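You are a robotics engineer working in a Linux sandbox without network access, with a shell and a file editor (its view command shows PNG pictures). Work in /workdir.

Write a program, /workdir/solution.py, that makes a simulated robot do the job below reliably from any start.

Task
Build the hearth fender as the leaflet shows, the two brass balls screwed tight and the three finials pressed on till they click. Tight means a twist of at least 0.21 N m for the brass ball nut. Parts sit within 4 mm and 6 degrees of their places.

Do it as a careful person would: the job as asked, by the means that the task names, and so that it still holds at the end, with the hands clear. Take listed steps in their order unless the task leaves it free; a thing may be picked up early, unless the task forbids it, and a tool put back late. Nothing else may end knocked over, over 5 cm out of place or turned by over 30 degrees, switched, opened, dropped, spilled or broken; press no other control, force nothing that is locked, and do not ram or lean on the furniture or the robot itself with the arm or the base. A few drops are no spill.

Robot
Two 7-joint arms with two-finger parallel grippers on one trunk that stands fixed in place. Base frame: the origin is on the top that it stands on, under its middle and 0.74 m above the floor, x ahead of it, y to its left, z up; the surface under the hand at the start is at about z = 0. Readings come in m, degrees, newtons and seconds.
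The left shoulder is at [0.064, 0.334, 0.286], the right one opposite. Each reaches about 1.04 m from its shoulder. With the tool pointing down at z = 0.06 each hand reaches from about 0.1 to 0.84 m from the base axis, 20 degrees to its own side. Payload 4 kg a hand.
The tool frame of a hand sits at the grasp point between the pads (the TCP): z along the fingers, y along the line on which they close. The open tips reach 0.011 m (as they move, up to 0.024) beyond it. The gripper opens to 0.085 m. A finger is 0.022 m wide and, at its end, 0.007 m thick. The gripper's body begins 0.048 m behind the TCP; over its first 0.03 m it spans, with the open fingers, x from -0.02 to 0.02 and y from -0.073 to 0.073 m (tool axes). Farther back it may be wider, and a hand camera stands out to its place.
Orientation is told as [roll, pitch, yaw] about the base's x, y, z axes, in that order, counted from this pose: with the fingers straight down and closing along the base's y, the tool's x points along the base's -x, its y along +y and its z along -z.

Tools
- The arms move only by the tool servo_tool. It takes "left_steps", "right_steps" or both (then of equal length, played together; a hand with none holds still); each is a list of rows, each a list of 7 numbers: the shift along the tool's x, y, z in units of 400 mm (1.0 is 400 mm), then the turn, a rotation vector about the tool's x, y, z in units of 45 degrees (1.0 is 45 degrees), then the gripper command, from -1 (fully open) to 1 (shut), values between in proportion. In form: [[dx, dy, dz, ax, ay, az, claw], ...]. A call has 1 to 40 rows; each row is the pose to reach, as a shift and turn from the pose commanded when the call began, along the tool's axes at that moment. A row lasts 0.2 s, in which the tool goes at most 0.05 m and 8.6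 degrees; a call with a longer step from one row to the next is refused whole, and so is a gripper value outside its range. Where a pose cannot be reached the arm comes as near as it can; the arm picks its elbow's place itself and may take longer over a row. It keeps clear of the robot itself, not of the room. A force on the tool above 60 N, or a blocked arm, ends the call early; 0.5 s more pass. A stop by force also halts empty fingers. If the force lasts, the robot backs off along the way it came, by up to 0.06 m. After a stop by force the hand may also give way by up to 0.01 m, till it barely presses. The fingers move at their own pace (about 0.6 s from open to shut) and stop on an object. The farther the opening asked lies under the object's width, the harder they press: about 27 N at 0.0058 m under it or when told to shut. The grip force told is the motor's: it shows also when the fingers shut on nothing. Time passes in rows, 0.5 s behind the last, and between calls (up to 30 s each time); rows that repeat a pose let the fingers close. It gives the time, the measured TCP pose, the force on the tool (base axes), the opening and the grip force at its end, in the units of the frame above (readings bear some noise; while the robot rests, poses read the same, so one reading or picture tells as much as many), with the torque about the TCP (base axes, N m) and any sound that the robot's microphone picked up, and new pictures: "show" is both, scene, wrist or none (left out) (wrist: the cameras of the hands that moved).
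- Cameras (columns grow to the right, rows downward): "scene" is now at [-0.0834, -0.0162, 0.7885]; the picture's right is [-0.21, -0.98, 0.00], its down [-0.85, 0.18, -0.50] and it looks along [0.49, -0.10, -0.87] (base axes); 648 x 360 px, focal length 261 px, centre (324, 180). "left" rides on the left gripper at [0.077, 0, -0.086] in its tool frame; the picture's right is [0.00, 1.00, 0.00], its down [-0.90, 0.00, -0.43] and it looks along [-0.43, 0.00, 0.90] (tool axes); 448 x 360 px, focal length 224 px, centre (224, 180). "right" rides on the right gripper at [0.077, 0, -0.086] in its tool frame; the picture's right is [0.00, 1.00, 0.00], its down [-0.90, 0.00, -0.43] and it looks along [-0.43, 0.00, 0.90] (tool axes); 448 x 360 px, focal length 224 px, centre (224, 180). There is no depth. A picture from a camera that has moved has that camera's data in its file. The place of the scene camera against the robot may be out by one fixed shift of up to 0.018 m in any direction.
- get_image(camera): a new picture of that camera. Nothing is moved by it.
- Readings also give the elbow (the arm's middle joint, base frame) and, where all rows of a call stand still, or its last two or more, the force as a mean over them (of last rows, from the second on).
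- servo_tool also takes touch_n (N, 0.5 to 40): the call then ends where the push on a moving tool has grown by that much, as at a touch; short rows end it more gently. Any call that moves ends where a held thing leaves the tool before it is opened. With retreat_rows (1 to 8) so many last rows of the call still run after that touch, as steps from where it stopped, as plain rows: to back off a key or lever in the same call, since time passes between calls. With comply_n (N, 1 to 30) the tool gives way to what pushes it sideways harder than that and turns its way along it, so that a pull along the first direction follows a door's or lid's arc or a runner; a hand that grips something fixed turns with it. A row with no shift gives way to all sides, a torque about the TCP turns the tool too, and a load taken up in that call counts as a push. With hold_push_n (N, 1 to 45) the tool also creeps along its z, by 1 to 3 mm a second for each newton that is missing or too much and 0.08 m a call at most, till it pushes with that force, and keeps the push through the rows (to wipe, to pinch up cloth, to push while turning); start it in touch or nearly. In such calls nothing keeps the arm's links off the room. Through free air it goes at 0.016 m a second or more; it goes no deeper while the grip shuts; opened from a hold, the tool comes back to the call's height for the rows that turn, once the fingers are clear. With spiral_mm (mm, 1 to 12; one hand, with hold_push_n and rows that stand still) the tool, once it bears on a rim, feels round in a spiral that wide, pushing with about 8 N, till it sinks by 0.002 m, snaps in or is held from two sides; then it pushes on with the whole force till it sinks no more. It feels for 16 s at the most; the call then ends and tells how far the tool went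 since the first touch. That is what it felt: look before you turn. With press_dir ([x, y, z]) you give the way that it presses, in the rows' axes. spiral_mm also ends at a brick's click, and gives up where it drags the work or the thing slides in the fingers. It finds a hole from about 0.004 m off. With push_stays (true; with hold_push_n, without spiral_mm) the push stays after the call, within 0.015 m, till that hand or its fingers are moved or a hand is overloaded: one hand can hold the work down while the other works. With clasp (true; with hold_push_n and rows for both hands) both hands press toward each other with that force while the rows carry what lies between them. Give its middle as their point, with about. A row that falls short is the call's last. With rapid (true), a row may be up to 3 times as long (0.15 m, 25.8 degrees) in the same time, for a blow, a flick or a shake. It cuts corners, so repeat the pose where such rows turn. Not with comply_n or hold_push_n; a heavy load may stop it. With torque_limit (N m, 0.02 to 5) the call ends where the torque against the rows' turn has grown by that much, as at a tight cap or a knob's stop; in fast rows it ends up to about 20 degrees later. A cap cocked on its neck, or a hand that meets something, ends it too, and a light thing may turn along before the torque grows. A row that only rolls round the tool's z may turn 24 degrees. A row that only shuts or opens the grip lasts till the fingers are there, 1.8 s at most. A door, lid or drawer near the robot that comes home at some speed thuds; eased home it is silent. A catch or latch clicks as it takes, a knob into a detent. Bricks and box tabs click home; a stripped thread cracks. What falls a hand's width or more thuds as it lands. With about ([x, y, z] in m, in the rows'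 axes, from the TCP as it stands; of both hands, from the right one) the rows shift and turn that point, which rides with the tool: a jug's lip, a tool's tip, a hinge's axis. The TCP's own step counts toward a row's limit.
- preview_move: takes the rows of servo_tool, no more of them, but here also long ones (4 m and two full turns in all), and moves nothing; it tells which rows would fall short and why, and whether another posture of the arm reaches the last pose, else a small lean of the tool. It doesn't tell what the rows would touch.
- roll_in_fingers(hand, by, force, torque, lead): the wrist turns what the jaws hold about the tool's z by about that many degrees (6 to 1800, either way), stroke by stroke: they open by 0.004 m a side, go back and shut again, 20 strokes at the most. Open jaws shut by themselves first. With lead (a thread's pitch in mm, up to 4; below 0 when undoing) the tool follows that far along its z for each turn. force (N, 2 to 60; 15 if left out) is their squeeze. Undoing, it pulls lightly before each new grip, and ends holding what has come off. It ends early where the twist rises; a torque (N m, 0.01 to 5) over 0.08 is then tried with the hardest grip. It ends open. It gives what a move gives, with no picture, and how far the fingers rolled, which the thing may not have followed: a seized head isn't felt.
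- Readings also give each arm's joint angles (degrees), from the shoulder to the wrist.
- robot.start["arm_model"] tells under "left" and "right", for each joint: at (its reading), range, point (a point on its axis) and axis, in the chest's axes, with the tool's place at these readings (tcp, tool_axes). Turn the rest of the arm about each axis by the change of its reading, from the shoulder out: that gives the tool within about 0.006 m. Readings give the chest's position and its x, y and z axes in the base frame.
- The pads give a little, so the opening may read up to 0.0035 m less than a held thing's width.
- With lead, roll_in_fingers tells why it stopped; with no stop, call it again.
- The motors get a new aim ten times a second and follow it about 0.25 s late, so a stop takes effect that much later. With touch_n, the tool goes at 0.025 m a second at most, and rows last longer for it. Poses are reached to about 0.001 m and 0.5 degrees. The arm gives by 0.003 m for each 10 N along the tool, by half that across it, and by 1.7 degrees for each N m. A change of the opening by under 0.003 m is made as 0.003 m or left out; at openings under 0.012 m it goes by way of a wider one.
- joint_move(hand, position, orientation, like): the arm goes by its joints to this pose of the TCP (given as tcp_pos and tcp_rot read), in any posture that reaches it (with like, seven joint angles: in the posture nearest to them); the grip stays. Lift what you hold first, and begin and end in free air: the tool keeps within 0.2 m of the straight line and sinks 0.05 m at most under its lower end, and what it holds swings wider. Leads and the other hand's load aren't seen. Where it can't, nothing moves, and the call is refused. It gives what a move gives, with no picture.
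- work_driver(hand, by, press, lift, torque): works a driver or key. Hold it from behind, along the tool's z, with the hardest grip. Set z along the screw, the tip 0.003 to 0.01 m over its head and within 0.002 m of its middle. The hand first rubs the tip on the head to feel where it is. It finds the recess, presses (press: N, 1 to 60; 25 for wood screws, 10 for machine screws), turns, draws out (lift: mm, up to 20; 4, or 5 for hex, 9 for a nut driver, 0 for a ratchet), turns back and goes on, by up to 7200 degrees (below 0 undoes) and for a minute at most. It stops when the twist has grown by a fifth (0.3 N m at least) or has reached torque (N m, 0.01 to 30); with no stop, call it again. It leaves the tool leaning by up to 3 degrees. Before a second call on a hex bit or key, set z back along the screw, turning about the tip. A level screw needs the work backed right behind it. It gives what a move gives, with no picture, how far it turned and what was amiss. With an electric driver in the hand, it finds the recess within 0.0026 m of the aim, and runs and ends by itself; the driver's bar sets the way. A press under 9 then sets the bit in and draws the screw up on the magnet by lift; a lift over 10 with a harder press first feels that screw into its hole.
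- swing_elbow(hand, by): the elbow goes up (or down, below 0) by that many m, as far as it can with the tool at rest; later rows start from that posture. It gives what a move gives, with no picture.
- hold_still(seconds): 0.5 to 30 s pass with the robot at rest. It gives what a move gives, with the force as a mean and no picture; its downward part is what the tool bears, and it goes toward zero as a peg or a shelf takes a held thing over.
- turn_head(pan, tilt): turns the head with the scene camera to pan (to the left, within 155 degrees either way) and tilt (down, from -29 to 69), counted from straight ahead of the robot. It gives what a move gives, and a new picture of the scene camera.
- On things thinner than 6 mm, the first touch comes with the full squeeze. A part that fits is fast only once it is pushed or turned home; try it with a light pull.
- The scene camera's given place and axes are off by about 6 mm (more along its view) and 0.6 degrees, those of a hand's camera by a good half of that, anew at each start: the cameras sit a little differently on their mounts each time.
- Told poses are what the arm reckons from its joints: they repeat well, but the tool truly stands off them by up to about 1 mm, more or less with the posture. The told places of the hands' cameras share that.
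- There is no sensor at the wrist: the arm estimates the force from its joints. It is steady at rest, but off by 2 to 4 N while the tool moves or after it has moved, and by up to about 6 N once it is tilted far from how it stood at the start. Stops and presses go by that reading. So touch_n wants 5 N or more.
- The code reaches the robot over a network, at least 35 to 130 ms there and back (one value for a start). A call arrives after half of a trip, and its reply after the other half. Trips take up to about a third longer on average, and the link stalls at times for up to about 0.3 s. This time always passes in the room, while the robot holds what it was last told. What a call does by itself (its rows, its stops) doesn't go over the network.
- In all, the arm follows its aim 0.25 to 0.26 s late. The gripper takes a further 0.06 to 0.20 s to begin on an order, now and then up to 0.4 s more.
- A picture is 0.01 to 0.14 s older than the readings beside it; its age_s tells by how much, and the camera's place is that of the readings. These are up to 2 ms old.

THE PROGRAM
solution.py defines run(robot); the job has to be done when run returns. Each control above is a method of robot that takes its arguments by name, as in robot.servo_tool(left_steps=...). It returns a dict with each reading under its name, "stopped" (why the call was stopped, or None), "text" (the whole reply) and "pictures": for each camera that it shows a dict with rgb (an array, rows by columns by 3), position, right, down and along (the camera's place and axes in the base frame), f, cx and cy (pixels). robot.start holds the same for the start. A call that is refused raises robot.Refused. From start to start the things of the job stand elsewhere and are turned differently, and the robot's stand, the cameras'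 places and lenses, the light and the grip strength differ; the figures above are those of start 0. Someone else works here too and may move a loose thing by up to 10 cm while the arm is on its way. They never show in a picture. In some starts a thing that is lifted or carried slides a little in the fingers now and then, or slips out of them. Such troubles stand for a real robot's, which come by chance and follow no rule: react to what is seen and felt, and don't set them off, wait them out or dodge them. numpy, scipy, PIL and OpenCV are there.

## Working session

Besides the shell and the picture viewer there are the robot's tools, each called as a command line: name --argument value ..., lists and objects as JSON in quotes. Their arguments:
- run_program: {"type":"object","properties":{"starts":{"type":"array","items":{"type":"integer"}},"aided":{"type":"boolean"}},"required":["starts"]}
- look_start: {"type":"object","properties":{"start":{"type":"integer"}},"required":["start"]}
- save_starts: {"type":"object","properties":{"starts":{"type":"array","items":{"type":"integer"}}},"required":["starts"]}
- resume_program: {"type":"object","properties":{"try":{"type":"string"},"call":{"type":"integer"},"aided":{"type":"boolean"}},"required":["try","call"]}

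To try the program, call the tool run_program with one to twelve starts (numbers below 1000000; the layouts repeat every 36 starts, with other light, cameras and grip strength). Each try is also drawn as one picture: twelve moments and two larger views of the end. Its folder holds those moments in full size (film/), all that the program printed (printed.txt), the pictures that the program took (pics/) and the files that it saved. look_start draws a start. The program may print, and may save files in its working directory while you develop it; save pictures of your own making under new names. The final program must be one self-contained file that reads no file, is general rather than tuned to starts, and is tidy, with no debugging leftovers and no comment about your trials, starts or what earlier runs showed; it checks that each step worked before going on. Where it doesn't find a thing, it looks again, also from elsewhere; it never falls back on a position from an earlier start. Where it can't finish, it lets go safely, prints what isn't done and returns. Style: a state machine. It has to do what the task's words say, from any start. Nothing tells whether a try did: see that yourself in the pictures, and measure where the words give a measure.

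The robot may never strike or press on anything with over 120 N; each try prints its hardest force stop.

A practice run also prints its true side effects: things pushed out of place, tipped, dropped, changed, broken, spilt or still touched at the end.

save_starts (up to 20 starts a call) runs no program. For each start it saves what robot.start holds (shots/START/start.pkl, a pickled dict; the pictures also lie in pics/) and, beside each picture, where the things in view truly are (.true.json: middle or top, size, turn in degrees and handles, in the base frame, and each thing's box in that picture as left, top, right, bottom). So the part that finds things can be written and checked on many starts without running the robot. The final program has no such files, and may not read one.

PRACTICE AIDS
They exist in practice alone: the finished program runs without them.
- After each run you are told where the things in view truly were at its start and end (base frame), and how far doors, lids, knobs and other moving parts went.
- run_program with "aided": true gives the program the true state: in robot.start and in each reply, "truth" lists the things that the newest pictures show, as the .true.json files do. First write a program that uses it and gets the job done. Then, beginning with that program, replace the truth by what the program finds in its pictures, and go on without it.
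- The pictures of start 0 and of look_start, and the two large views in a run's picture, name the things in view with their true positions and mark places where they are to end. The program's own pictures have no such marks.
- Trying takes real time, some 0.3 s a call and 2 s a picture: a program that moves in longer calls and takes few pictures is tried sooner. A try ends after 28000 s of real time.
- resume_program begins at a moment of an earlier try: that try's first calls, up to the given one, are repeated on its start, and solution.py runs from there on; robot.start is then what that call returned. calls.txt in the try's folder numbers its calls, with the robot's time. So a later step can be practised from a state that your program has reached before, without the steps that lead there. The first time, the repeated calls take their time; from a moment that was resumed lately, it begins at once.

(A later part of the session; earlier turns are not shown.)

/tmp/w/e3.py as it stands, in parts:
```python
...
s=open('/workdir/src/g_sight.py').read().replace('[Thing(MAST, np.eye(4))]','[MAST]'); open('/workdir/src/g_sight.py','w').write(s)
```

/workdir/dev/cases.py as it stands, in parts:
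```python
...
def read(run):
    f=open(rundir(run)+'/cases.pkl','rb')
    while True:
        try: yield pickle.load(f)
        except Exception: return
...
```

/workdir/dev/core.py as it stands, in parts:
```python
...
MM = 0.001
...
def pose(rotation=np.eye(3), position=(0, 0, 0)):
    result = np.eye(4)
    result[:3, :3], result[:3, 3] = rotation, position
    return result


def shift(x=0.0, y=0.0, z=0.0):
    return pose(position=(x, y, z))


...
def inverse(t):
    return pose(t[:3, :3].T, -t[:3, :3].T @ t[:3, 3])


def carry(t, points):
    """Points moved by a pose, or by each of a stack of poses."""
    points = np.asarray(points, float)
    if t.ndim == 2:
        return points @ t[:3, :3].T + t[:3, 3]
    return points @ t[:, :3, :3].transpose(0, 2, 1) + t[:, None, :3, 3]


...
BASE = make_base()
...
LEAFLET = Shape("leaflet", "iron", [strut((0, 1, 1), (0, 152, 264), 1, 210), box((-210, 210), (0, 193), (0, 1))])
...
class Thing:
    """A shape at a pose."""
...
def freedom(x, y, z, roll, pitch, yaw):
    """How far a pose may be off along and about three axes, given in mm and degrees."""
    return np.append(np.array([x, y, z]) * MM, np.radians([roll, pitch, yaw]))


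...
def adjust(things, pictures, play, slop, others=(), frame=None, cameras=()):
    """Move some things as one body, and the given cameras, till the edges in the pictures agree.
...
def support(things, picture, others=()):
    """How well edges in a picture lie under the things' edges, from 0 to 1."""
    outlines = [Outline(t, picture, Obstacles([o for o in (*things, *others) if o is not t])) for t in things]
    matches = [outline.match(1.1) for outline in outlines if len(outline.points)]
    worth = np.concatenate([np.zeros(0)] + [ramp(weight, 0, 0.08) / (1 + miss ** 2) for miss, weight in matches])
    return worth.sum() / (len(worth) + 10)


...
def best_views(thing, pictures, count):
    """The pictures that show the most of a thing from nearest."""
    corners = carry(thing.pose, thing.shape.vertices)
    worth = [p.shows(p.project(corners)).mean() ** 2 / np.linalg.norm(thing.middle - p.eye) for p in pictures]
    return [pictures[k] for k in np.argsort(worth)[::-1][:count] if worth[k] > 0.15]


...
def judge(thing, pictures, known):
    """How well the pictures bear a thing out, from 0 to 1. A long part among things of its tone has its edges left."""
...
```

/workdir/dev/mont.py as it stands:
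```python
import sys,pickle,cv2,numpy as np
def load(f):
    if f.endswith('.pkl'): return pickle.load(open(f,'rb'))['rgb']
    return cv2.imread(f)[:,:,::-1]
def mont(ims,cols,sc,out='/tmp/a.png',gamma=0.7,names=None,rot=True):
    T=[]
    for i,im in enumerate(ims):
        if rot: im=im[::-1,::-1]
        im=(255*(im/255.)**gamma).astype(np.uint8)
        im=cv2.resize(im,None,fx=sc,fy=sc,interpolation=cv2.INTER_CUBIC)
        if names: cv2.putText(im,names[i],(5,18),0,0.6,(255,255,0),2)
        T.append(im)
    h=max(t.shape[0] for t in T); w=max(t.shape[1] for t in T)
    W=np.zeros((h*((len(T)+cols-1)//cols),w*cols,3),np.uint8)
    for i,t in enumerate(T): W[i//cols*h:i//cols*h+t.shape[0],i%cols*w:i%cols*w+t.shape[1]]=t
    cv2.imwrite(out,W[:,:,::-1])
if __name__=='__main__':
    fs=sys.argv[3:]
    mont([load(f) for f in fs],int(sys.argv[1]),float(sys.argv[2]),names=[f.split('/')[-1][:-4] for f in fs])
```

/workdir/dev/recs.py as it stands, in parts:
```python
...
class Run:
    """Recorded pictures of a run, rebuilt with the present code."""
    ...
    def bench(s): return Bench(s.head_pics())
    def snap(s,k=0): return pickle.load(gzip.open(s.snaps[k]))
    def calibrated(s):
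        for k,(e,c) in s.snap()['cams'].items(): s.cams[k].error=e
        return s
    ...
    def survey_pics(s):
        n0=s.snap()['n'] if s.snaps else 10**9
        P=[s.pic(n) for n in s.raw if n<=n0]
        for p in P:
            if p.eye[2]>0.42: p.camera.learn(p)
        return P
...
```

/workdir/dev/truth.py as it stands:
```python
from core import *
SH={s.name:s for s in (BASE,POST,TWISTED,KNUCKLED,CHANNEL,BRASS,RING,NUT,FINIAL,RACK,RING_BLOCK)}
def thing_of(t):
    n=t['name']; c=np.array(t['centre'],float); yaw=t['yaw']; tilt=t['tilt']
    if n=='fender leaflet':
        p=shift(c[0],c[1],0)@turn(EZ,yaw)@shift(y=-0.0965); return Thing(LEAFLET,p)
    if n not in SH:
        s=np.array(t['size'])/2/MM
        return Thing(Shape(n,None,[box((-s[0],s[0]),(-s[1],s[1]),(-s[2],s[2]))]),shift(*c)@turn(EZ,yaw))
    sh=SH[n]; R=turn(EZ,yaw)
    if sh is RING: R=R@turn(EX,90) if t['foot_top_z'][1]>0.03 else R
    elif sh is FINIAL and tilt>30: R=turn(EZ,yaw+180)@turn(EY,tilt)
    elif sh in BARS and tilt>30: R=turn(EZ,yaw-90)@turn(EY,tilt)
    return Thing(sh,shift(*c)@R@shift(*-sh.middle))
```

```bash
cd /workdir && cat dev/x_rec.py dev/rec.py dev/recs.py dev/build.py dev/snap.py; cat /tmp/w/latest.txt; du -sh runs; df -h /workdir | tail -1; ls runs/022_start178; head -5 runs/022_start178/calls.txt | cut -c1-300
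```

```text
def run(robot):
    import sys; sys.path.insert(0,'/workdir/dev')
    import rec
    rec.wrap(globals(),robot,limit=5400,setbacks=14)
"""Development wrapper: records every call, logs states and fits, saves overlays."""
import pickle,time,os,sys,traceback,gzip,json
import numpy as np, cv2
def wrap(G,robot,**opt):
    log=open('log.txt','w'); rec=open('rec.pkl','wb'); n=[0]; t0=time.time()
    def L(*a): print(*a,file=log,flush=True)
    def r3(v,k=4): return np.round(np.asarray(v,float),k).tolist()
    if opt.get('before'):
        for k,c,a,r in opt['before']: pickle.dump((c,a,r) if k else r,rec); n[0]=k
    else: pickle.dump(robot.start,rec)
    G['LOG']=L
    Link=G['Link']; ask=Link.ask; state={}
    def ask2(self,control,**k):
        n[0]+=1
        try: r=ask(self,control,**k)
        except self.refused as e:
            L('  #%d'%n[0],control,'REFUSED',str(e)[:200]); pickle.dump((control,k,str(e)),rec); raise
        pickle.dump((control,k,dict(r)),rec); rec.flush()
        if r.get('truth'): state['truth']=r['truth']
        side=k.get('hand') or k.get('camera') or ('left' if 'left_steps' in k else 'right')
        ex=' / '.join(l for l in r['text'].split('\n') if not l.startswith(('left','right','time','chest','head','picture')))
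        ex=ex.replace('the force on the tool changed by as much as was asked','TOUCH').replace("; the commanded pose now lies on the row's line, as far along as the tool got",'')[:200]
        if control=='get_image': L('  #%d pic'%n[0],side)
        elif side+'_tcp_pos' in r and control!='turn_head':
            L('  #%d'%n[0],control[:5],side[0],'t%.0f'%r['time'],r[side+'_tcp_pos'],r[side+'_tcp_rot'],'F',r[side+'_contact_force'],'g',r[side+'_finger_gap'],{a:b for a,b in k.items() if a in('touch_n','hold_push_n','spiral_mm')} or '',ex)
        elif 'fall short' in r['text']: L('  #%d'%n[0],control,ex)
        return r
    Link.ask=ask2
    Pic=G['Picture']; init=Pic.__init__
    def init2(self,*a,**k): init(self,*a,**k); self.n=n[0]
    Pic.__init__=init2
    os.makedirs('ov',exist_ok=True); cv2.setNumThreads(1); G['print']=lambda *a:L('PRINT',*a)
    import tempfile,functools
    def spill(a):
        m=np.memmap(tempfile.TemporaryFile(dir='/tmp'),a.dtype,'w+',shape=a.shape); m[:]=a; return np.asarray(m)
    def spill_all(d):
        m=spill(np.stack(list(d.values()))); return dict(zip(d,m))
    for nm,how in(('colour',spill),('tones',spill_all)):
        prop=functools.cached_property(lambda self,f=getattr(Pic,nm).func,how=how:how(f(self))); prop.__set_name__(Pic,nm); setattr(Pic,nm,prop)
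    def overlay(tag,p,things,others):
        im=cv2.resize(np.uint8(255*(p.rgb/255)**0.7),None,fx=2,fy=2,interpolation=cv2.INTER_CUBIC)
        for t in things:
            o=G['Outline'](t,p,G['Obstacles']([x for x in (*things,*others) if x is not t]))
            for (u,v),k in zip((p.project(G['carry'](t.pose,o.points))+0.5)*2-0.5,o.outer):
                cv2.circle(im,(int(u*4),int(v*4)),2,(255,0,0) if k else (0,255,0),-1,shift=2)
        cv2.imwrite('ov/%04d_%s.jpg'%(p.n,tag),im[:,:,::-1])
    def terr(t):
        c=[np.array(x['centre']) for x in state.get('truth',[]) if t.shape.name in x['name']]
        return '' if not c else 'err '+str(r3(min((t.middle-x for x in c),key=np.linalg.norm)*1000,1))
    def desc(t): return '%s %s z%s %.2f'%(t.shape.name,r3(t.middle,3),r3(t.pose[:3,2],2),t.score)
    def delta(a,b): d=G['inverse'](a)@b; return '%s %s'%(r3(d[:3,3]*1000,1),r3(np.degrees(G['rotvec'](d[:3,:3])),1))
    Job,Sight,Scene=G['Job'],G['Sight'],G['Scene']
    def snapshot(job,name):
        s=job.scene
        if s and s.things:
            pickle.dump(dict(n=n[0],name=name,things=[(t.shape.name,t.pose,t.score) for t in s.things],slots=[s.things.index(x.part) if x.part else None for x in s.slots],
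                clutter=np.float32(s.clutter.points),bench=(s.bench.axes,s.bench.low,s.bench.high,len(s.bench.walls)),cams={a.side:(a.camera.error,a.camera.bench_colour()) for a in job.arms},out=[a.side for a in job.sight.out]),gzip.open('snap_%04d.pkl'%n[0],'wb',1))
    for name in 'begin survey choose study approach grip lift bring put_aside align insert thread withdraw screw unscrew click set_down tip_over release verify recover look_again'.split():
        def make(name,f):
            def g(self):
                L('==',name,'cpu %.0f real %.0f'%(time.process_time(),time.time()-t0))
                state['job']=self
                if time.time()-t0>opt.get('limit',2400) or state.get('setbacks',0)>opt.get('setbacks',8): raise TimeoutError('dev limit')
                if name=='choose':
                    snapshot(self,name)
                    if opt.get('stop') and opt['stop'](self): return None
                if name=='approach': planned=self.move.part.pose
                looked=bool(self.suspects)
                try: r=f(self)
                except G['Setback'] as e: L('!! SETBACK',e); state['setbacks']=state.get('setbacks',0)+1; raise
                finally:
                    if name=='approach' and 'pic' in state:
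                        t=self.move.part; p=state.pop('pic'); overlay('pre',p,[t],self.scene.things)
                        L('  pre',desc(t),'support',r3(G['support']([t],p,self.scene.things),2),'like',r3(G['likeness'](t,[p],self.scene.things),2),'moved',delta(planned,t.pose),terr(t),r3(list(G['kind_evidence'](t,[p],self.scene.without(t,*self.scene.of(G['RACK']))).values()),2) if t.shape in G['BARS'] else '')
                if (name=='survey' or name=='look_again' and looked) and self.scene:
                    for t in self.scene.without(*self.scene.mounted): L('   ',desc(t))
                    L('    clutter',len(self.scene.clutter.points),'cams',[delta(np.eye(4),a.camera.error) for a in self.arms])
                if name=='choose' and r==self.approach:
                    m=self.move; L('  move',desc(m.part),m.arm.side,'to',('slot %d'%self.scene.slots.index(m.slot)) if m.slot else r3(m.goal[:3,3],3),'cost %.1f'%m.cost,'grip',r3(m.grip[:3,3],3),'lean %.0f'%G['angle'](m.pick.poses[1][:3,2],[0,0,-1]),'open',m.pick.opening)
                    state.pop('pic',None)
                if name=='bring' and self.put: L('  put lean %.0f cost %.1f'%(G['angle'](self.put.poses[1][:3,2],[0,0,-1]),self.put.cost))
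                if name in('insert','click','screw') and self.move.arm.load: L('  height %.1f'%(self.height()*1000))
                return r
            return g
        if hasattr(Job,name): setattr(Job,name,make(name,getattr(Job,name)))
    def patch(cls,name):
        def deco(g):
            f=getattr(cls,name); setattr(cls,name,lambda self,*a,**k:g(f,self,*a,**k))
        return deco
    @patch(Sight,'picture')
    def _(f,self,*a,**k): state['pic']=p=f(self,*a,**k); return p
    def true_off(arm):
        h=arm.held; c=[x for x in state.get('truth',[]) if h.shape.name in x['name']]
        if not c: return None,None
        x=min(c,key=lambda x:np.linalg.norm(h.middle-x['centre']))
        if np.linalg.norm(h.middle-x['centre'])>0.06: return None,None
        return arm.tool[:3,:3].T@(x['centre']-h.middle),x
    def note(arm,tag):
        e,x=true_off(arm)
        if e is not None: L('  TRUE',tag,arm.load.shape.name,'in tool',r3(e*1000,1),'tilt',x['tilt'],'believed %.0f'%G['angle'](arm.held.pose[:3,2],[0,0,1]),'gap',arm.gap)
        return e
    def keep(kind,arm,p,**more):
        s=state['job'].scene
        pickle.dump(dict(kind=kind,n=p.n,side=arm.side,tool=arm.tool,gap=arm.gap,load=arm.load and (arm.load.shape.name,arm.load.pose),truth=state.get('truth'),
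            things=[(t.shape.name,t.pose) for t in s.things],slots=[s.things.index(x.part) if x.part else None for x in s.slots],q=[a.q for a in state['job'].arms],
            error=arm.camera.error,colour=arm.camera.bench_colour(),**more),cases); cases.flush()
    cases=open('cases.pkl','wb')
    @patch(Sight,'fit_load')
    def _(f,self,arm,p):
        keep('load',arm,p); e=note(arm,'side')
        if opt.get('true_load') and e is not None and np.hypot(e[0],e[2])>0.004:
            L('  AID: load corrected'); sh=arm.load.shape; mid=G['carry'](arm.load.pose,sh.middle); ax=arm.load.pose[:3,2]
            across=np.cross([0,1,0],ax); lever=mid@ax
            if sh in G['BARS'] and abs(lever)>0.02: arm.load.pose=G['shift'](*ax*(e@ax))@G['turn']([0,1,0],np.degrees(e@across/lever))@arm.load.pose
            else: arm.load.pose=G['shift'](e[0],0,e[2])@arm.load.pose
        a=arm.load.pose; s=f(self,arm,p); h=arm.held; overlay('load',p,[h],self.scene.things)
        L('  load','mid',r3((G['carry'](arm.load.pose,h.shape.middle)-G['carry'](a,h.shape.middle))*1000,1),'rot',r3(np.degrees(G['rotvec'](arm.load.pose[:3,:3]@a[:3,:3].T)),1),terr(h)); return s
    if opt.get('true_load'):
        for nm in('lift','release','screw','click'):
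            def make2(nm,f):
                def g(self):
                    arm=self.move.arm; keep('before '+nm,arm,self.sight.picture(arm)); note(arm,'before '+nm); r=f(self)
                    if nm=='lift': keep('lifted',arm,self.sight.picture(arm)); note(arm,'lifted')
                    return r
                return g
            setattr(Job,nm,make2(nm,getattr(Job,nm)))
    @patch(Sight,'watch_fender')
    def _(f,self,arm,p,guides):
        keep('fender',arm,p); note(arm,'over'); a=self.scene.base.pose; s=f(self,arm,p,guides); others=self.scene.without(*guides)+[arm.held]; overlay('fender',p,guides+[arm.held],others)
        L('  fender',s,r3(G['support'](guides,p,others),2),delta(a,self.scene.base.pose),terr(self.scene.base)); return s
    @patch(Scene,'sits')
    def _(f,self,slot,pics,**k):
        s=f(self,slot,pics,**k); overlay('sits',pics[-1],[slot.part],self.things); keep('sits',state['job'].arms[0],pics[0],pics=[p.n for p in pics],slot=self.slots.index(slot),errors=[a.camera.error for a in state['job'].arms],colours=[a.camera.bench_colour() for a in state['job'].arms])
        L('  sits',self.slots.index(slot),s,r3(G['likeness'](slot.part,pics,self.things),2),terr(slot.part)); return s
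    try: opt.get('make',Job)(robot).run()
    except TimeoutError: L('DEV LIMIT'); print('dev limit')
    except Exception:
        L(traceback.format_exc()); print(traceback.format_exc()[-400:])
    import resource
    s=state['job'].scene; print('placed',sum(x.part is not None for x in s.slots) if s else 0,'setbacks',state.get('setbacks',0),end=' ')
    print('cpu %.0f real %.0f calls %d mem %d'%(time.process_time(),time.time()-t0,n[0],resource.getrusage(0).ru_maxrss/1024))
import sys; sys.path[:0]=['/workdir/dev']
import pickle,glob,gzip
from core import *
def rundir(run): return sorted(glob.glob('/workdir/runs/%s*'%run))[0]
def calls(run):
    f=open(rundir(run)+'/rec.pkl','rb'); yield (0,'start',{},pickle.load(f)); n=0
    while True:
        try: c,k,r=pickle.load(f)
        except Exception: return
        n+=1; yield n,c,k,r
def tool_of(r,side):
    return pose(Rotation.from_euler("xyz",r[side+"_tcp_rot"],degrees=True).as_matrix()@TOOL_DOWN,r[side+"_tcp_pos"])
from mont import mont
from truth import thing_of,SH
SH['leaflet']=LEAFLET
class L0:
    def __init__(s,r): s.reply=r
class Run:
    """Recorded pictures of a run, rebuilt with the present code."""
    def __init__(s,run,upto=10**9):
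        s.dir=rundir(run); s.raw={}; s.heads=[]; s.cams={k:Camera() for k in('left','right','scene')}; s.truth={}; s.replies={}; s.first=None
        for n,c,k,r in calls(run):
            if n>upto: break
            if isinstance(r,str): continue
            if n==0: s.link=L0(r); s.arms={k:Arm(s.link,k) for k in('left','right')}; s.arms['left'].other,s.arms['right'].other=s.arms['right'],s.arms['left']; last=r; s.first=r.get('truth')
            if 'left_tcp_pos' in r: last={a:b for a,b in r.items() if a!='pictures'}
            if c=='turn_head': s.heads.append((last,r['pictures']['scene']))
            if c=='get_image': s.raw[n]=(k['camera'],last,r['pictures'][k['camera']]); s.truth[n]=r.get('truth')
        s.snaps=sorted(glob.glob(s.dir+'/snap*'))
    def head_pics(s):
        P=[]
        for reply,data in s.heads[:2]:
            s.link.reply=reply; p=Picture(data,s.cams['scene'],[MAST]+[x for a in s.arms.values() for x in a.body(a.q)]); p.camera.learn(p); P.append(p)
        return P
    def bench(s): return Bench(s.head_pics())
    def snap(s,k=0): return pickle.load(gzip.open(s.snaps[k]))
    def calibrated(s):
        for k,(e,c) in s.snap()['cams'].items(): s.cams[k].error=e
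        return s
    def pic(s,n,learn=False):
        side,reply,data=s.raw[n]; s.link.reply=reply; a=s.arms[side]
        p=Picture(data,s.cams[side],a.in_own_picture()+a.other.body(a.other.q)+[MAST],s.bench); p.n=n; p.side=side
        if learn: p.camera.learn(p)
        return p
    def survey_pics(s):
        n0=s.snap()['n'] if s.snaps else 10**9
        P=[s.pic(n) for n in s.raw if n<=n0]
        for p in P:
            if p.eye[2]>0.42: p.camera.learn(p)
        return P
    def true_things(s,upto=None):
        n0=upto or (s.snap()['n'] if s.snaps else 10**9); out={}
        for tr in [s.first]+[s.truth[n] for n in s.raw if n<=n0]:
            for t in tr or (): out[t['name'],tuple(np.round(t['centre'],2))]=t
        return list(out.values())
def overlay(p,things,sc=2,box=None,others=None,gamma=0.7):
    im=np.uint8(255*(p.rgb/255)**gamma); im=cv2.resize(im,None,fx=sc,fy=sc,interpolation=cv2.INTER_CUBIC)
    for t in things:
        o=Outline(t,p,Obstacles([x for x in (others or things) if x is not t]))
        for (u,v),k in zip((p.project(carry(t.pose,o.points))+0.5)*sc-0.5,o.outer):
            cv2.circle(im,(int(u*4),int(v*4)),2,(255,0,0) if k else (0,255,0),-1,shift=2)
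    if box is not None:
        c=(p.project(np.array(box[0]))+.5)*sc; im=cv2.getRectSubPix(im,(box[1],box[2]),(float(round(c[0])),float(round(c[1]))))
    return im
def tone_image(p):
    t=p.tones; return np.uint8((np.dstack([t['wood']+t['brass'],t['brass']+0.35*t['bench'],t['iron']]).clip(0,1)*255)*(0.3+0.7*p.clear*(0.5+0.5*p.over_bench))[...,None])
import glob,sys
parts=[open(f).read().rstrip()+'\n' for f in sorted(glob.glob('/workdir/src/*.py'))]
text='\n\n'.join(parts)
open('/workdir/dev/core.py','w').write(text)
for extra in sys.argv[1:]: text+='\n\n'+open(extra).read()
open('/workdir/solution.py','w').write(text)
"""A Job on the fake robot, restored from a snapshot."""
import os; os.environ['OPENBLAS_NUM_THREADS']='1'
import sys; sys.path[:0]=['/workdir/dev']
from recs import *
from fake import Fake
def job_at(run,k):
    R=Run(run,upto=12); s=R.snap(k); n=int(R.dir.split('start')[-1])
    job=Job(Fake(n)); scene=job.sight.scene=Scene(R.bench)
    scene.things=[Thing(SH[a],p) for a,p,_ in s['things']]
    for slot,i in zip(scene.slots,s['slots']): slot.part=None if i is None else scene.things[i]
    scene.clutter.keep(np.float64(s['clutter'])); job.sight.calibrated=True
    if scene.of(LEAFLET): scene.bench.keep_wall_behind(scene.of(LEAFLET)[0])
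    return job
020_start108 015_start1 017_start74 015_start3 017_start76 020_start113 022_start150 017_start79 020_start116 020_start117 015_start10 017_start83 015_start12 022_start157 017_start86 022_start159 017_start88 020_start125 022_start163 022_start164 020_start129 022_start167 022_start170 022_start171 020_start136 022_start173 016_start66 022_start175 019_start68 022_start177 022_start178
5.2G	runs
/dev/vda        252G  7.1G   75G   9% /
calls.txt
cases.pkl
film
film.png
log.txt
ov
printed.txt
rec.pkl
snap_0060.pkl
snap_0093.pkl
snap_0123.pkl
snap_0159.pkl
snap_0193.pkl
snap_0226.pkl
snap_0255.pkl
snap_0283.pkl
snap_0318.pkl
snap_0338.pkl
snap_0367.pkl
snap_0392.pkl
snap_0426.pkl
snap_0459.pkl
snap_0477.pkl
snap_0504.pkl
snap_0529.pkl
snap_0536.pkl
snap_0562.pkl
snap_0586.pkl
snap_0614.pkl
snap_0643.pkl
snap_0680.pkl
solution.py
1 7.9 s joint_move
2 15.7 s joint_move
3 17.2 s turn_head
4 19.0 s turn_head
5 23.4 s joint_move
```

```bash
cd /workdir && cat > /tmp/w/lf3.py <<'EOF'
import os; os.environ['OPENBLAS_NUM_THREADS']='1'
import sys; sys.path[:0]=['/workdir/dev','/tmp/w']
from recs import *
np.set_printoptions(precision=3,suppress=True)
for run in open('/tmp/w/latest.txt').read().split()+['020_start137']:
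    R=Run(run,upto=6); s=R.snap(0); T=[Thing(SH[a],p) for a,p,_ in s['things']]; sc=[x for _,_,x in s['things']]
    b=[t for t in T if t.shape is BASE][0]
    out=[]
    for t,x in zip(T,sc):
        if t.shape is LEAFLET:
            w=min(R.bench.walls,key=lambda w:abs(carry(inverse(w.pose),t.middle)[1])); l=inverse(w.pose)@t.pose; bb=carry(inverse(w.pose),b.middle)
            out.append('wall(%.3f %.3f) rel(%.3f %.3f) yaw %.1f s%.2f'%(*l[:2,3],*(l[:2,3]-bb[:2]),np.degrees(np.arctan2(l[1,0],l[0,0])),x))
    print(run,len(R.bench.walls),' | '.join(out))
EOF
python3 /tmp/w/lf3.py
```

```text
020_start108 1 wall(0.501 -0.229) rel(0.070 0.160) yaw -1.7 s0.94 | wall(-0.402 -0.203) rel(-0.832 0.186) yaw 0.3 s0.56
015_start1 1 wall(0.508 -0.223) rel(0.051 0.177) yaw -4.3 s0.98 | wall(0.314 0.002) rel(-0.143 0.401) yaw -94.3 s0.35
017_start74 1 wall(-0.426 -0.220) rel(-0.885 0.157) yaw 0.6 s0.35
015_start3 1 wall(0.456 -0.206) rel(-0.006 0.194) yaw -1.6 s0.98
017_start76 1 wall(0.423 -0.197) rel(-0.025 0.192) yaw 1.6 s0.48 | wall(-0.401 -0.212) rel(-0.849 0.177) yaw 0.4 s0.49
020_start113 1 wall(0.371 -0.222) rel(-0.084 0.197) yaw -2.4 s0.89 | wall(-0.281 -0.371) rel(-0.736 0.049) yaw 90.0 s0.30
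022_start150 1 wall(0.458 -0.212) rel(-0.004 0.221) yaw 5.2 s0.97 | wall(-0.273 -0.365) rel(-0.735 0.068) yaw 90.6 s0.31
017_start79 1 wall(0.427 -0.220) rel(-0.022 0.189) yaw -1.1 s0.97 | wall(-0.332 -0.231) rel(-0.781 0.178) yaw 0.6 s0.29
020_start116 2 wall(0.452 -0.221) rel(-0.001 0.166) yaw 0.8 s0.66
020_start117 1 wall(0.445 -0.211) rel(0.000 0.188) yaw -0.5 s0.83
015_start10 1 wall(0.495 -0.204) rel(0.049 0.204) yaw 1.3 s0.94
017_start83 1 wall(0.457 -0.216) rel(0.009 0.204) yaw -0.3 s0.64 | wall(-0.380 -0.209) rel(-0.829 0.211) yaw -0.6 s0.52
015_start12 1 wall(0.483 -0.232) rel(0.015 0.177) yaw -0.6 s0.97 | wall(1.063 -0.616) rel(0.595 -0.207) yaw -90.6 s0.61
022_start157 2 wall(0.465 -0.213) rel(0.003 0.189) yaw 0.0 s0.94
017_start86 2 wall(0.372 -0.223) rel(-0.083 0.184) yaw -2.9 s0.75
022_start159 1 wall(0.438 -0.231) rel(-0.043 0.189) yaw -2.2 s0.93 | wall(-0.358 -0.238) rel(-0.840 0.182) yaw 0.5 s0.43
017_start88 1 wall(0.382 -0.222) rel(-0.062 0.166) yaw -0.5 s0.54 | wall(-0.490 -0.430) rel(-0.934 -0.042) yaw -89.9 s0.32
020_start125 1 wall(0.430 -0.187) rel(0.006 0.232) yaw -0.3 s0.89 | wall(-0.498 -0.429) rel(-0.922 -0.010) yaw -90.0 s0.33
022_start163 2 wall(0.478 -0.215) rel(0.037 0.173) yaw -0.4 s0.74
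022_start164 1 wall(0.496 -0.213) rel(0.051 0.185) yaw -0.5 s0.96 | wall(-0.430 -0.225) rel(-0.875 0.173) yaw 0.0 s0.82
020_start129 1 wall(0.560 -0.214) rel(0.103 0.222) yaw 1.9 s0.72 | wall(-0.280 -0.455) rel(-0.737 -0.019) yaw 89.2 s0.30
022_start167 2 wall(0.449 -0.204) rel(0.014 0.191) yaw 0.2 s0.71
022_start170 1 wall(0.427 -0.212) rel(-0.022 0.180) yaw 0.4 s0.96 | wall(-0.455 -0.220) rel(-0.904 0.172) yaw 0.7 s0.95
022_start171 1 wall(0.419 -0.204) rel(-0.009 0.178) yaw 0.1 s0.32 | wall(-0.443 -0.227) rel(-0.870 0.155) yaw 0.8 s0.84
020_start136 1 wall(0.567 -0.229) rel(0.097 0.225) yaw -0.7 s0.88 | wall(-0.269 -0.460) rel(-0.739 -0.006) yaw 89.0 s0.33
022_start173 1 wall(0.450 -0.228) rel(0.016 0.175) yaw -0.9 s0.95 | wall(-0.285 -0.463) rel(-0.719 -0.060) yaw 89.3 s0.32
016_start66 1 wall(0.477 -0.215) rel(0.010 0.182) yaw -2.1 s0.94
022_start175 1 wall(0.443 -0.206) rel(0.007 0.211) yaw 0.0 s0.89 | wall(-0.440 -0.226) rel(-0.877 0.190) yaw 0.4 s0.80
019_start68 1 wall(0.455 -0.226) rel(0.015 0.169) yaw 0.6 s0.83
022_start177 2 wall(0.438 -0.218) rel(-0.018 0.203) yaw 0.1 s0.77
022_start178 1 wall(0.424 -0.224) rel(-0.029 0.185) yaw -2.4 s0.84 | wall(-0.282 -0.357) rel(-0.735 0.053) yaw 90.6 s0.40
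020_start137 1 wall(0.434 -0.197) rel(0.015 0.175) yaw -0.3 s0.47 | wall(-0.299 -0.436) rel(-0.718 -0.064) yaw 90.0 s0.35
```

```bash
cd /workdir && cat > /tmp/w/lf4.py <<'EOF'
import os; os.environ['OPENBLAS_NUM_THREADS']='1'
import sys; sys.path[:0]=['/workdir/dev','/tmp/w']
from recs import *
import time
cv2.setNumThreads(1)
np.set_printoptions(precision=3,suppress=True)
for run in sys.argv[1:]:
    R=Run(run,upto=110).calibrated(); P=[p for p in R.survey_pics() if p.eye[2]>0.4]; s=R.snap(0)
    old=[Thing(SH[a],p) for a,p,_ in s['things']]; known=[t for t in old if t.shape is BASE]; t0=time.time(); T=[]
    for wi,wall in enumerate(R.bench.walls):
        for x in np.arange(-0.8,0.8,0.035):
            t=Thing(LEAFLET,wall.pose@shift(x,-0.213)); v=best_views(t,P,4)
            if len(v)<2: continue
            adjust([t],v,freedom(30,30,0.02,0.02,0.02,6),18*MM,known)
            t.score=np.mean([support([t],p,known) for p in v]); t.l=inverse(wall.pose)@t.pose; t.w=wi; t.v=v; T.append(t)
    T.sort(key=lambda t:-t.score); F=[]
    for t in T:
        if all(np.linalg.norm(t.middle-f.middle)>0.42 for f in F): F.append(t)
    out=[]
    for t in F[:3]:
        d=min([np.linalg.norm(t.middle-o.middle) for o in old if o.shape is LEAFLET]); n=sum(np.linalg.norm(t.middle-o.middle)<0.008 for o in T)
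        sec=max([o.score for o in T if 0.012<np.linalg.norm(t.middle-o.middle)<0.2]+[0])
        out.append('w%d(%.3f %.3f) y%.1f e%.2f/%.2f n%d j%.2f d%.0f'%(t.w,*t.l[:2,3],np.degrees(np.arctan2(t.l[1,0],t.l[0,0])),t.score,sec,n,judge(t,t.v,known),d*1000))
    print(run[4:],' | '.join(out),'%.0fs'%(time.time()-t0),flush=True)
EOF
L=($(cat /tmp/w/latest.txt) 020_start137); (python3 /tmp/w/lf4.py ${L[@]:0:16} > /tmp/w/la.txt &  python3 /tmp/w/lf4.py ${L[@]:16:16} > /tmp/w/lb.txt; wait); cat /tmp/w/la.txt /tmp/w/lb.txt
```

```text
start108 w0(0.501 -0.229) y-1.7 e0.81/0.61 n2 j0.97 d0 | w0(-0.438 -0.203) y0.4 e0.78/0.56 n2 j0.93 d36 | w0(-0.023 -0.214) y-3.1 e0.24/0.34 n1 j0.01 d385 5s
start1 w0(0.507 -0.222) y-4.4 e0.69/0.59 n2 j0.94 d2 | w0(-0.169 -0.219) y0.5 e0.36/0.36 n1 j0.17 d592 3s
start74 w0(-0.463 -0.220) y0.5 e0.73/0.59 n2 j0.73 d37 | w0(0.458 -0.209) y0.8 e0.67/0.60 n1 j0.32 d883 | w0(0.037 -0.232) y0.4 e0.28/0.41 n1 j0.04 d464 5s
start3 w0(0.456 -0.206) y-1.6 e0.80/0.57 n2 j0.96 d1 | w0(-0.417 -0.209) y-0.4 e0.71/0.47 n1 j0.59 d875 | w0(0.007 -0.220) y-0.2 e0.29/0.29 n1 j0.01 d451 4s
start76 w0(-0.439 -0.212) y0.4 e0.78/0.62 n2 j0.93 d38 | w0(0.423 -0.198) y2.1 e0.73/0.61 n2 j0.82 d2 | w0(0.007 -0.227) y4.8 e0.32/0.42 n1 j0.01 d401 5s
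start113 w0(0.371 -0.222) y-2.4 e0.76/0.66 n2 j0.96 d0 | w0(-0.429 -0.228) y0.6 e0.66/0.46 n2 j0.58 d245 4s
start150 w0(0.458 -0.213) y5.0 e0.67/0.50 n2 j0.96 d1 | w0(-0.420 -0.227) y0.8 e0.64/0.55 n2 j0.82 d241 | w0(0.015 -0.220) y0.7 e0.21/0.31 n1 j0.01 d436 4s
start79 w0(-0.433 -0.232) y0.7 e0.75/0.60 n2 j0.84 d101 | w0(0.426 -0.219) y-1.1 e0.69/0.47 n3 j0.96 d1 | w0(0.008 -0.210) y0.5 e0.23/0.33 n1 j0.00 d341 5s
start116 w0(0.454 -0.221) y0.9 e0.72/0.59 n2 j0.85 d2 | w0(-0.303 -0.230) y0.9 e0.29/0.28 n1 j0.25 d756 | w1(-0.244 -0.221) y-2.1 e0.26/0.25 n1 j0.03 d613 8s
start117 w0(0.445 -0.215) y-0.4 e0.78/0.57 n2 j0.93 d4 | w0(-0.434 -0.212) y-0.1 e0.67/0.28 n2 j0.74 d879 | w0(0.011 -0.219) y-0.1 e0.28/0.39 n1 j0.01 d435 4s
start10 w0(0.495 -0.205) y1.4 e0.80/0.59 n3 j0.98 d2 | w0(0.071 -0.210) y0.5 e0.23/0.38 n1 j0.00 d421 4s
start83 w0(-0.421 -0.209) y-0.5 e0.73/0.56 n2 j0.85 d41 | w0(0.457 -0.216) y-0.3 e0.70/0.65 n2 j0.66 d0 | w0(-0.004 -0.222) y-2.5 e0.33/0.42 n1 j0.01 d380 5s
start12 w0(-0.397 -0.225) y-0.5 e0.83/0.67 n2 j0.70 d880 | w0(0.483 -0.232) y-0.4 e0.73/0.57 n2 j0.96 d1 | w0(0.024 -0.214) y-0.9 e0.25/0.39 n1 j0.01 d459 4s
start157 w0(0.466 -0.213) y0.2 e0.72/0.58 n2 j0.91 d1 | w0(-0.410 -0.218) y0.2 e0.52/0.32 n1 j0.78 d875 | w0(0.047 -0.230) y0.9 e0.41/0.34 n1 j0.01 d420 8s
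start86 w0(-0.442 -0.224) y0.3 e0.78/0.44 n2 j0.71 d820 | w0(0.370 -0.223) y-2.9 e0.72/0.65 n2 j0.97 d2 | w1(-0.237 -0.215) y-0.6 e0.25/0.24 n1 j0.01 d612 9s
start159 w0(-0.407 -0.238) y0.4 e0.76/0.56 n1 j0.84 d49 | w0(0.437 -0.233) y-2.2 e0.74/0.50 n2 j0.97 d2 5s
start88 w0(0.383 -0.224) y-0.5 e0.80/0.61 n3 j0.98 d2 | w0(-0.445 -0.193) y0.2 e0.74/0.43 n2 j0.72 d338 4s
start125 w0(0.428 -0.192) y-0.1 e0.74/0.56 n3 j0.98 d5 | w0(-0.452 -0.191) y0.1 e0.73/0.39 n2 j0.81 d338 | w0(-0.007 -0.220) y7.5 e0.26/0.27 n1 j0.01 d452 4s
start163 w0(0.477 -0.216) y-0.5 e0.80/0.58 n2 j0.98 d0 | w0(-0.512 -0.225) y0.2 e0.66/0.63 n1 j0.10 d991 | w0(0.058 -0.233) y-0.2 e0.38/0.33 n1 j0.01 d420 8s
start164 w0(0.496 -0.213) y-0.4 e0.80/0.65 n3 j0.98 d0 | w0(-0.430 -0.225) y0.0 e0.79/0.56 n2 j0.83 d0 | w0(0.078 -0.222) y2.0 e0.23/0.45 n1 j0.01 d422 5s
start129 w0(0.561 -0.215) y1.7 e0.74/0.59 n3 j0.72 d2 | w0(-0.426 -0.217) y-0.1 e0.65/0.36 n1 j0.65 d337 | w0(0.138 -0.219) y-0.2 e0.29/0.34 n1 j0.00 d419 4s
start167 w0(0.481 -0.204) y0.3 e0.62/0.61 n1 j0.59 d32 | w0(-0.310 -0.212) y-0.1 e0.47/0.44 n1 j0.18 d758 | w1(-0.462 -0.217) y-6.6 e0.36/0.34 n1 j0.03 d596 8s
start170 w0(-0.454 -0.220) y0.5 e0.83/0.63 n2 j0.96 d1 | w0(0.427 -0.212) y0.4 e0.82/0.66 n3 j0.98 d1 | w0(0.006 -0.230) y2.3 e0.29/0.48 n1 j0.00 d424 4s
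start171 w0(0.418 -0.207) y0.2 e0.77/0.58 n2 j0.98 d3 | w0(-0.443 -0.227) y0.8 e0.65/0.53 n2 j0.91 d0 | w0(-0.003 -0.208) y1.0 e0.33/0.45 n1 j0.01 d423 4s
start136 w0(0.567 -0.229) y-0.6 e0.82/0.61 n2 j0.94 d1 | w0(-0.413 -0.220) y-0.7 e0.80/0.42 n2 j0.64 d338 | w0(0.110 -0.209) y-0.8 e0.28/0.37 n1 j0.01 d457 4s
start173 w0(-0.430 -0.222) y-0.4 e0.76/0.64 n2 j0.84 d339 | w0(0.451 -0.228) y-0.8 e0.75/0.59 n3 j0.74 d1 | w0(0.030 -0.223) y-0.4 e0.28/0.32 n1 j0.00 d421 5s
start66 w0(0.477 -0.216) y-2.1 e0.80/0.60 n2 j0.96 d1 | w0(-0.430 -0.206) y-0.2 e0.67/0.29 n1 j0.46 d910 | w0(0.023 -0.222) y8.1 e0.21/0.29 n1 j0.01 d471 4s
start175 w0(-0.441 -0.225) y0.5 e0.84/0.50 n2 j0.78 d2 | w0(0.442 -0.207) y-0.0 e0.72/0.64 n2 j0.88 d2 | w0(0.017 -0.207) y1.7 e0.38/0.46 n1 j0.01 d429 4s
start68 w0(0.455 -0.225) y0.7 e0.71/0.53 n2 j0.96 d0 | w0(-0.425 -0.231) y0.4 e0.68/0.43 n2 j0.68 d880 | w0(0.007 -0.212) y0.2 e0.30/0.35 n1 j0.01 d447 4s
start177 w0(0.440 -0.222) y0.0 e0.77/0.52 n2 j0.92 d4 | w0(0.020 -0.227) y5.3 e0.26/0.35 n1 j0.00 d427 | w1(-0.812 -0.220) y-4.2 e0.20/0.19 n1 j0.01 d692 7s
start178 w0(0.423 -0.223) y-2.4 e0.76/0.54 n3 j0.97 d1 | w0(-0.431 -0.236) y0.9 e0.72/0.48 n2 j0.65 d225 | w0(0.004 -0.211) y0.3 e0.28/0.39 n1 j0.00 d425 4s
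start137 w0(-0.446 -0.199) y0.2 e0.72/0.59 n2 j0.87 d337 | w0(0.644 -0.199) y-0.3 e0.53/0.51 n1 j0.20 d210 | w0(0.215 -0.209) y-3.5 e0.41/0.44 n1 j0.13 d214 5s
```

```bash
cd /workdir && sed -i 's/np.arange(-0.8,0.8,0.035)/np.arange(-0.8,0.8,0.015)/; s/    print(run\[4:\]/    ims=[overlay(p,[t],1) for t in F[:2] for p in t.v]; import cv2; cv2.imwrite("\/tmp\/w\/lf_%s.png"%run[9:],np.vstack([np.hstack((ims[k:k+4]+[0*ims[0]]*4)[:4]) for k in range(0,len(ims),4)])[:,:,::-1])\n    print(run[4:]/' /tmp/w/lf4.py && python3 /tmp/w/lf4.py 020_start137 022_start167 022_start163 022_start157 020_start116
```

```text
start137 w0(-0.447 -0.198) y0.3 e0.76/0.58 n5 j0.84 d338 | w0(0.644 -0.199) y-0.3 e0.53/0.51 n2 j0.20 d210 | w0(0.218 -0.210) y-3.3 e0.41/0.44 n1 j0.14 d211 10s
start167 w0(0.450 -0.204) y0.3 e0.83/0.65 n5 j0.98 d1 | w0(-0.322 -0.212) y-0.1 e0.48/0.47 n1 j0.19 d771 | w1(-0.466 -0.216) y-6.9 e0.37/0.37 n1 j0.03 d596 16s
start163 w0(0.477 -0.216) y-0.5 e0.80/0.59 n6 j0.98 d0 | w0(-0.513 -0.225) y0.2 e0.68/0.64 n2 j0.10 d991 | w0(0.058 -0.233) y-0.2 e0.38/0.33 n3 j0.01 d420 16s
start157 w0(0.466 -0.213) y0.2 e0.72/0.58 n6 j0.91 d1 | w0(-0.410 -0.218) y0.2 e0.52/0.33 n2 j0.78 d875 | w0(0.047 -0.230) y0.9 e0.41/0.34 n3 j0.01 d420 16s
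start116 w0(0.454 -0.221) y0.9 e0.72/0.58 n6 j0.85 d2 | w0(-0.319 -0.231) y0.9 e0.30/0.30 n1 j0.28 d771 | w1(-0.442 -0.220) y3.8 e0.26/0.26 n1 j0.02 d576 16s
```

View /tmp/w/lf_137.png

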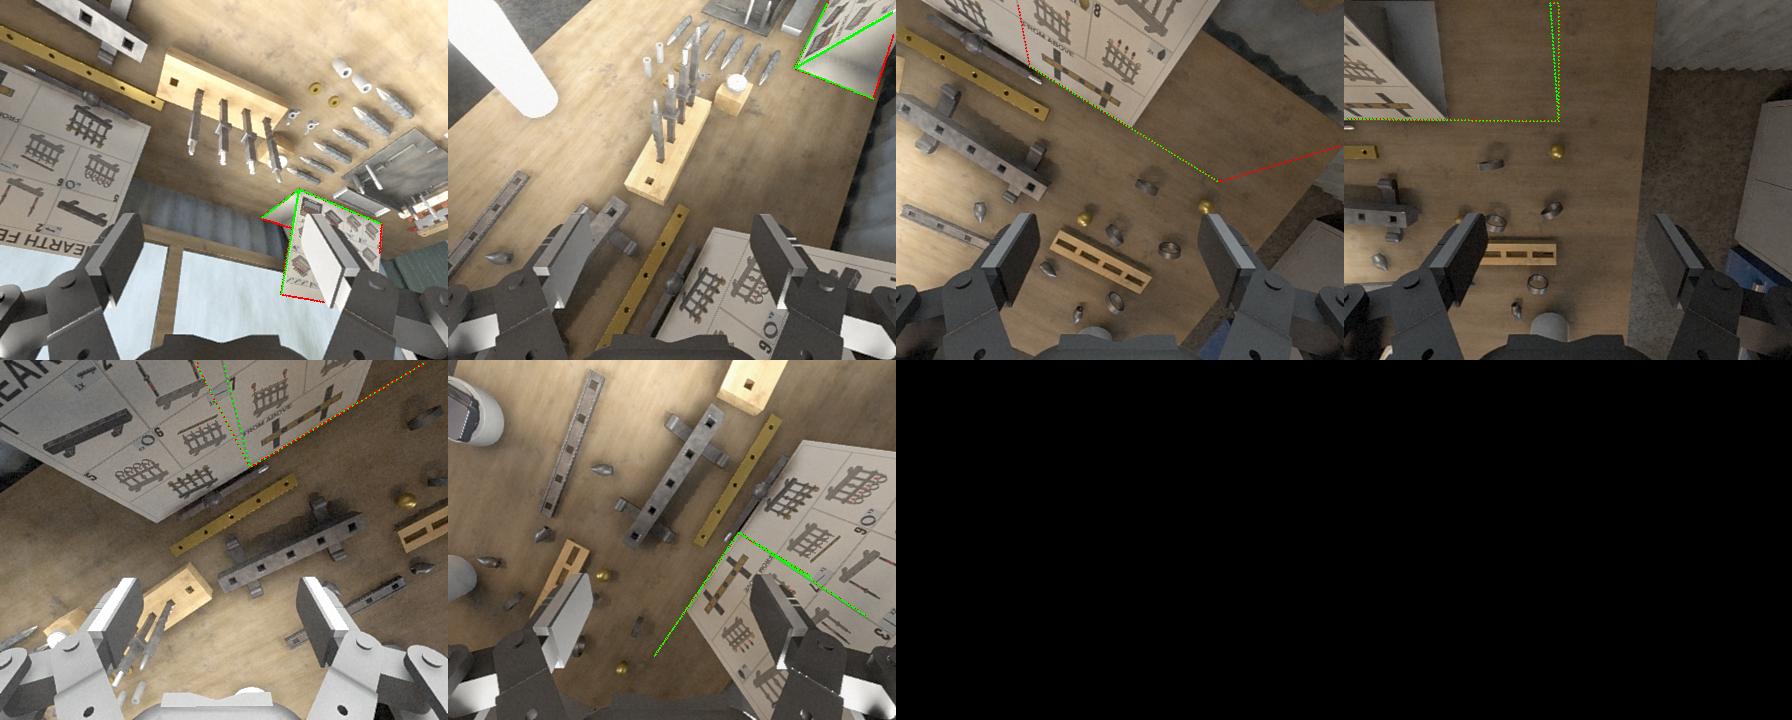

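```bash
cd /workdir && cat > /tmp/w/lf5.py <<'EOF'
import os; os.environ['OPENBLAS_NUM_THREADS']='1'
import sys; sys.path[:0]=['/workdir/dev','/tmp/w']
from recs import *
run=sys.argv[1]; x0=float(sys.argv[2])
R=Run(run,upto=110).calibrated(); P=[p for p in R.survey_pics() if p.eye[2]>0.4]; s=R.snap(0)
old=[Thing(SH[a],p) for a,p,_ in s['things']]; known=[t for t in old if t.shape is BASE]; wall=R.bench.walls[0]; ims=[]
for slop in (18,10):
  for y in(-0.19,-0.213,-0.23):
    for x in (x0-0.007,x0+0.008):
        t=Thing(LEAFLET,wall.pose@shift(x,y)); v=best_views(t,P,4)
        adjust([t],v,freedom(30,30,0.02,0.02,0.02,6),slop*MM,known); l=inverse(wall.pose)@t.pose
        print(slop,y,np.round(l[:2,3],3),'%.1f'%np.degrees(np.arctan2(l[1,0],l[0,0])),np.round([support([t],p,known) for p in v],2),'%.2f'%judge(t,v,known))
EOF
python3 /tmp/w/lf5.py 020_start137 0.434
```

```text
18 -0.19 [ 0.435 -0.196] -0.3 [0.78 0.54 0.66 0.43] 0.57
18 -0.19 [ 0.435 -0.196] -0.3 [0.78 0.55 0.66 0.42] 0.57
18 -0.213 [ 0.442 -0.205] 2.7 [0.47 0.49 0.44 0.44] 0.47
18 -0.213 [ 0.445 -0.208] 4.1 [0.39 0.47 0.43 0.4 ] 0.45
18 -0.23 [ 0.445 -0.211] 4.3 [0.42 0.49 0.36 0.42] 0.43
18 -0.23 [ 0.445 -0.211] 4.3 [0.42 0.49 0.36 0.42] 0.43
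10 -0.19 [ 0.435 -0.196] -0.3 [0.78 0.54 0.65 0.42] 0.57
10 -0.19 [ 0.435 -0.196] -0.3 [0.78 0.55 0.66 0.42] 0.57
10 -0.213 [ 0.444 -0.21 ] 4.2 [0.41 0.49 0.43 0.41] 0.43
10 -0.213 [ 0.445 -0.21 ] 4.2 [0.42 0.5  0.41 0.43] 0.43
10 -0.23 [ 0.438 -0.218] 1.7 [0.3  0.51 0.44 0.48] 0.41
10 -0.23 [ 0.436 -0.219] 0.6 [0.26 0.52 0.55 0.52] 0.37
```

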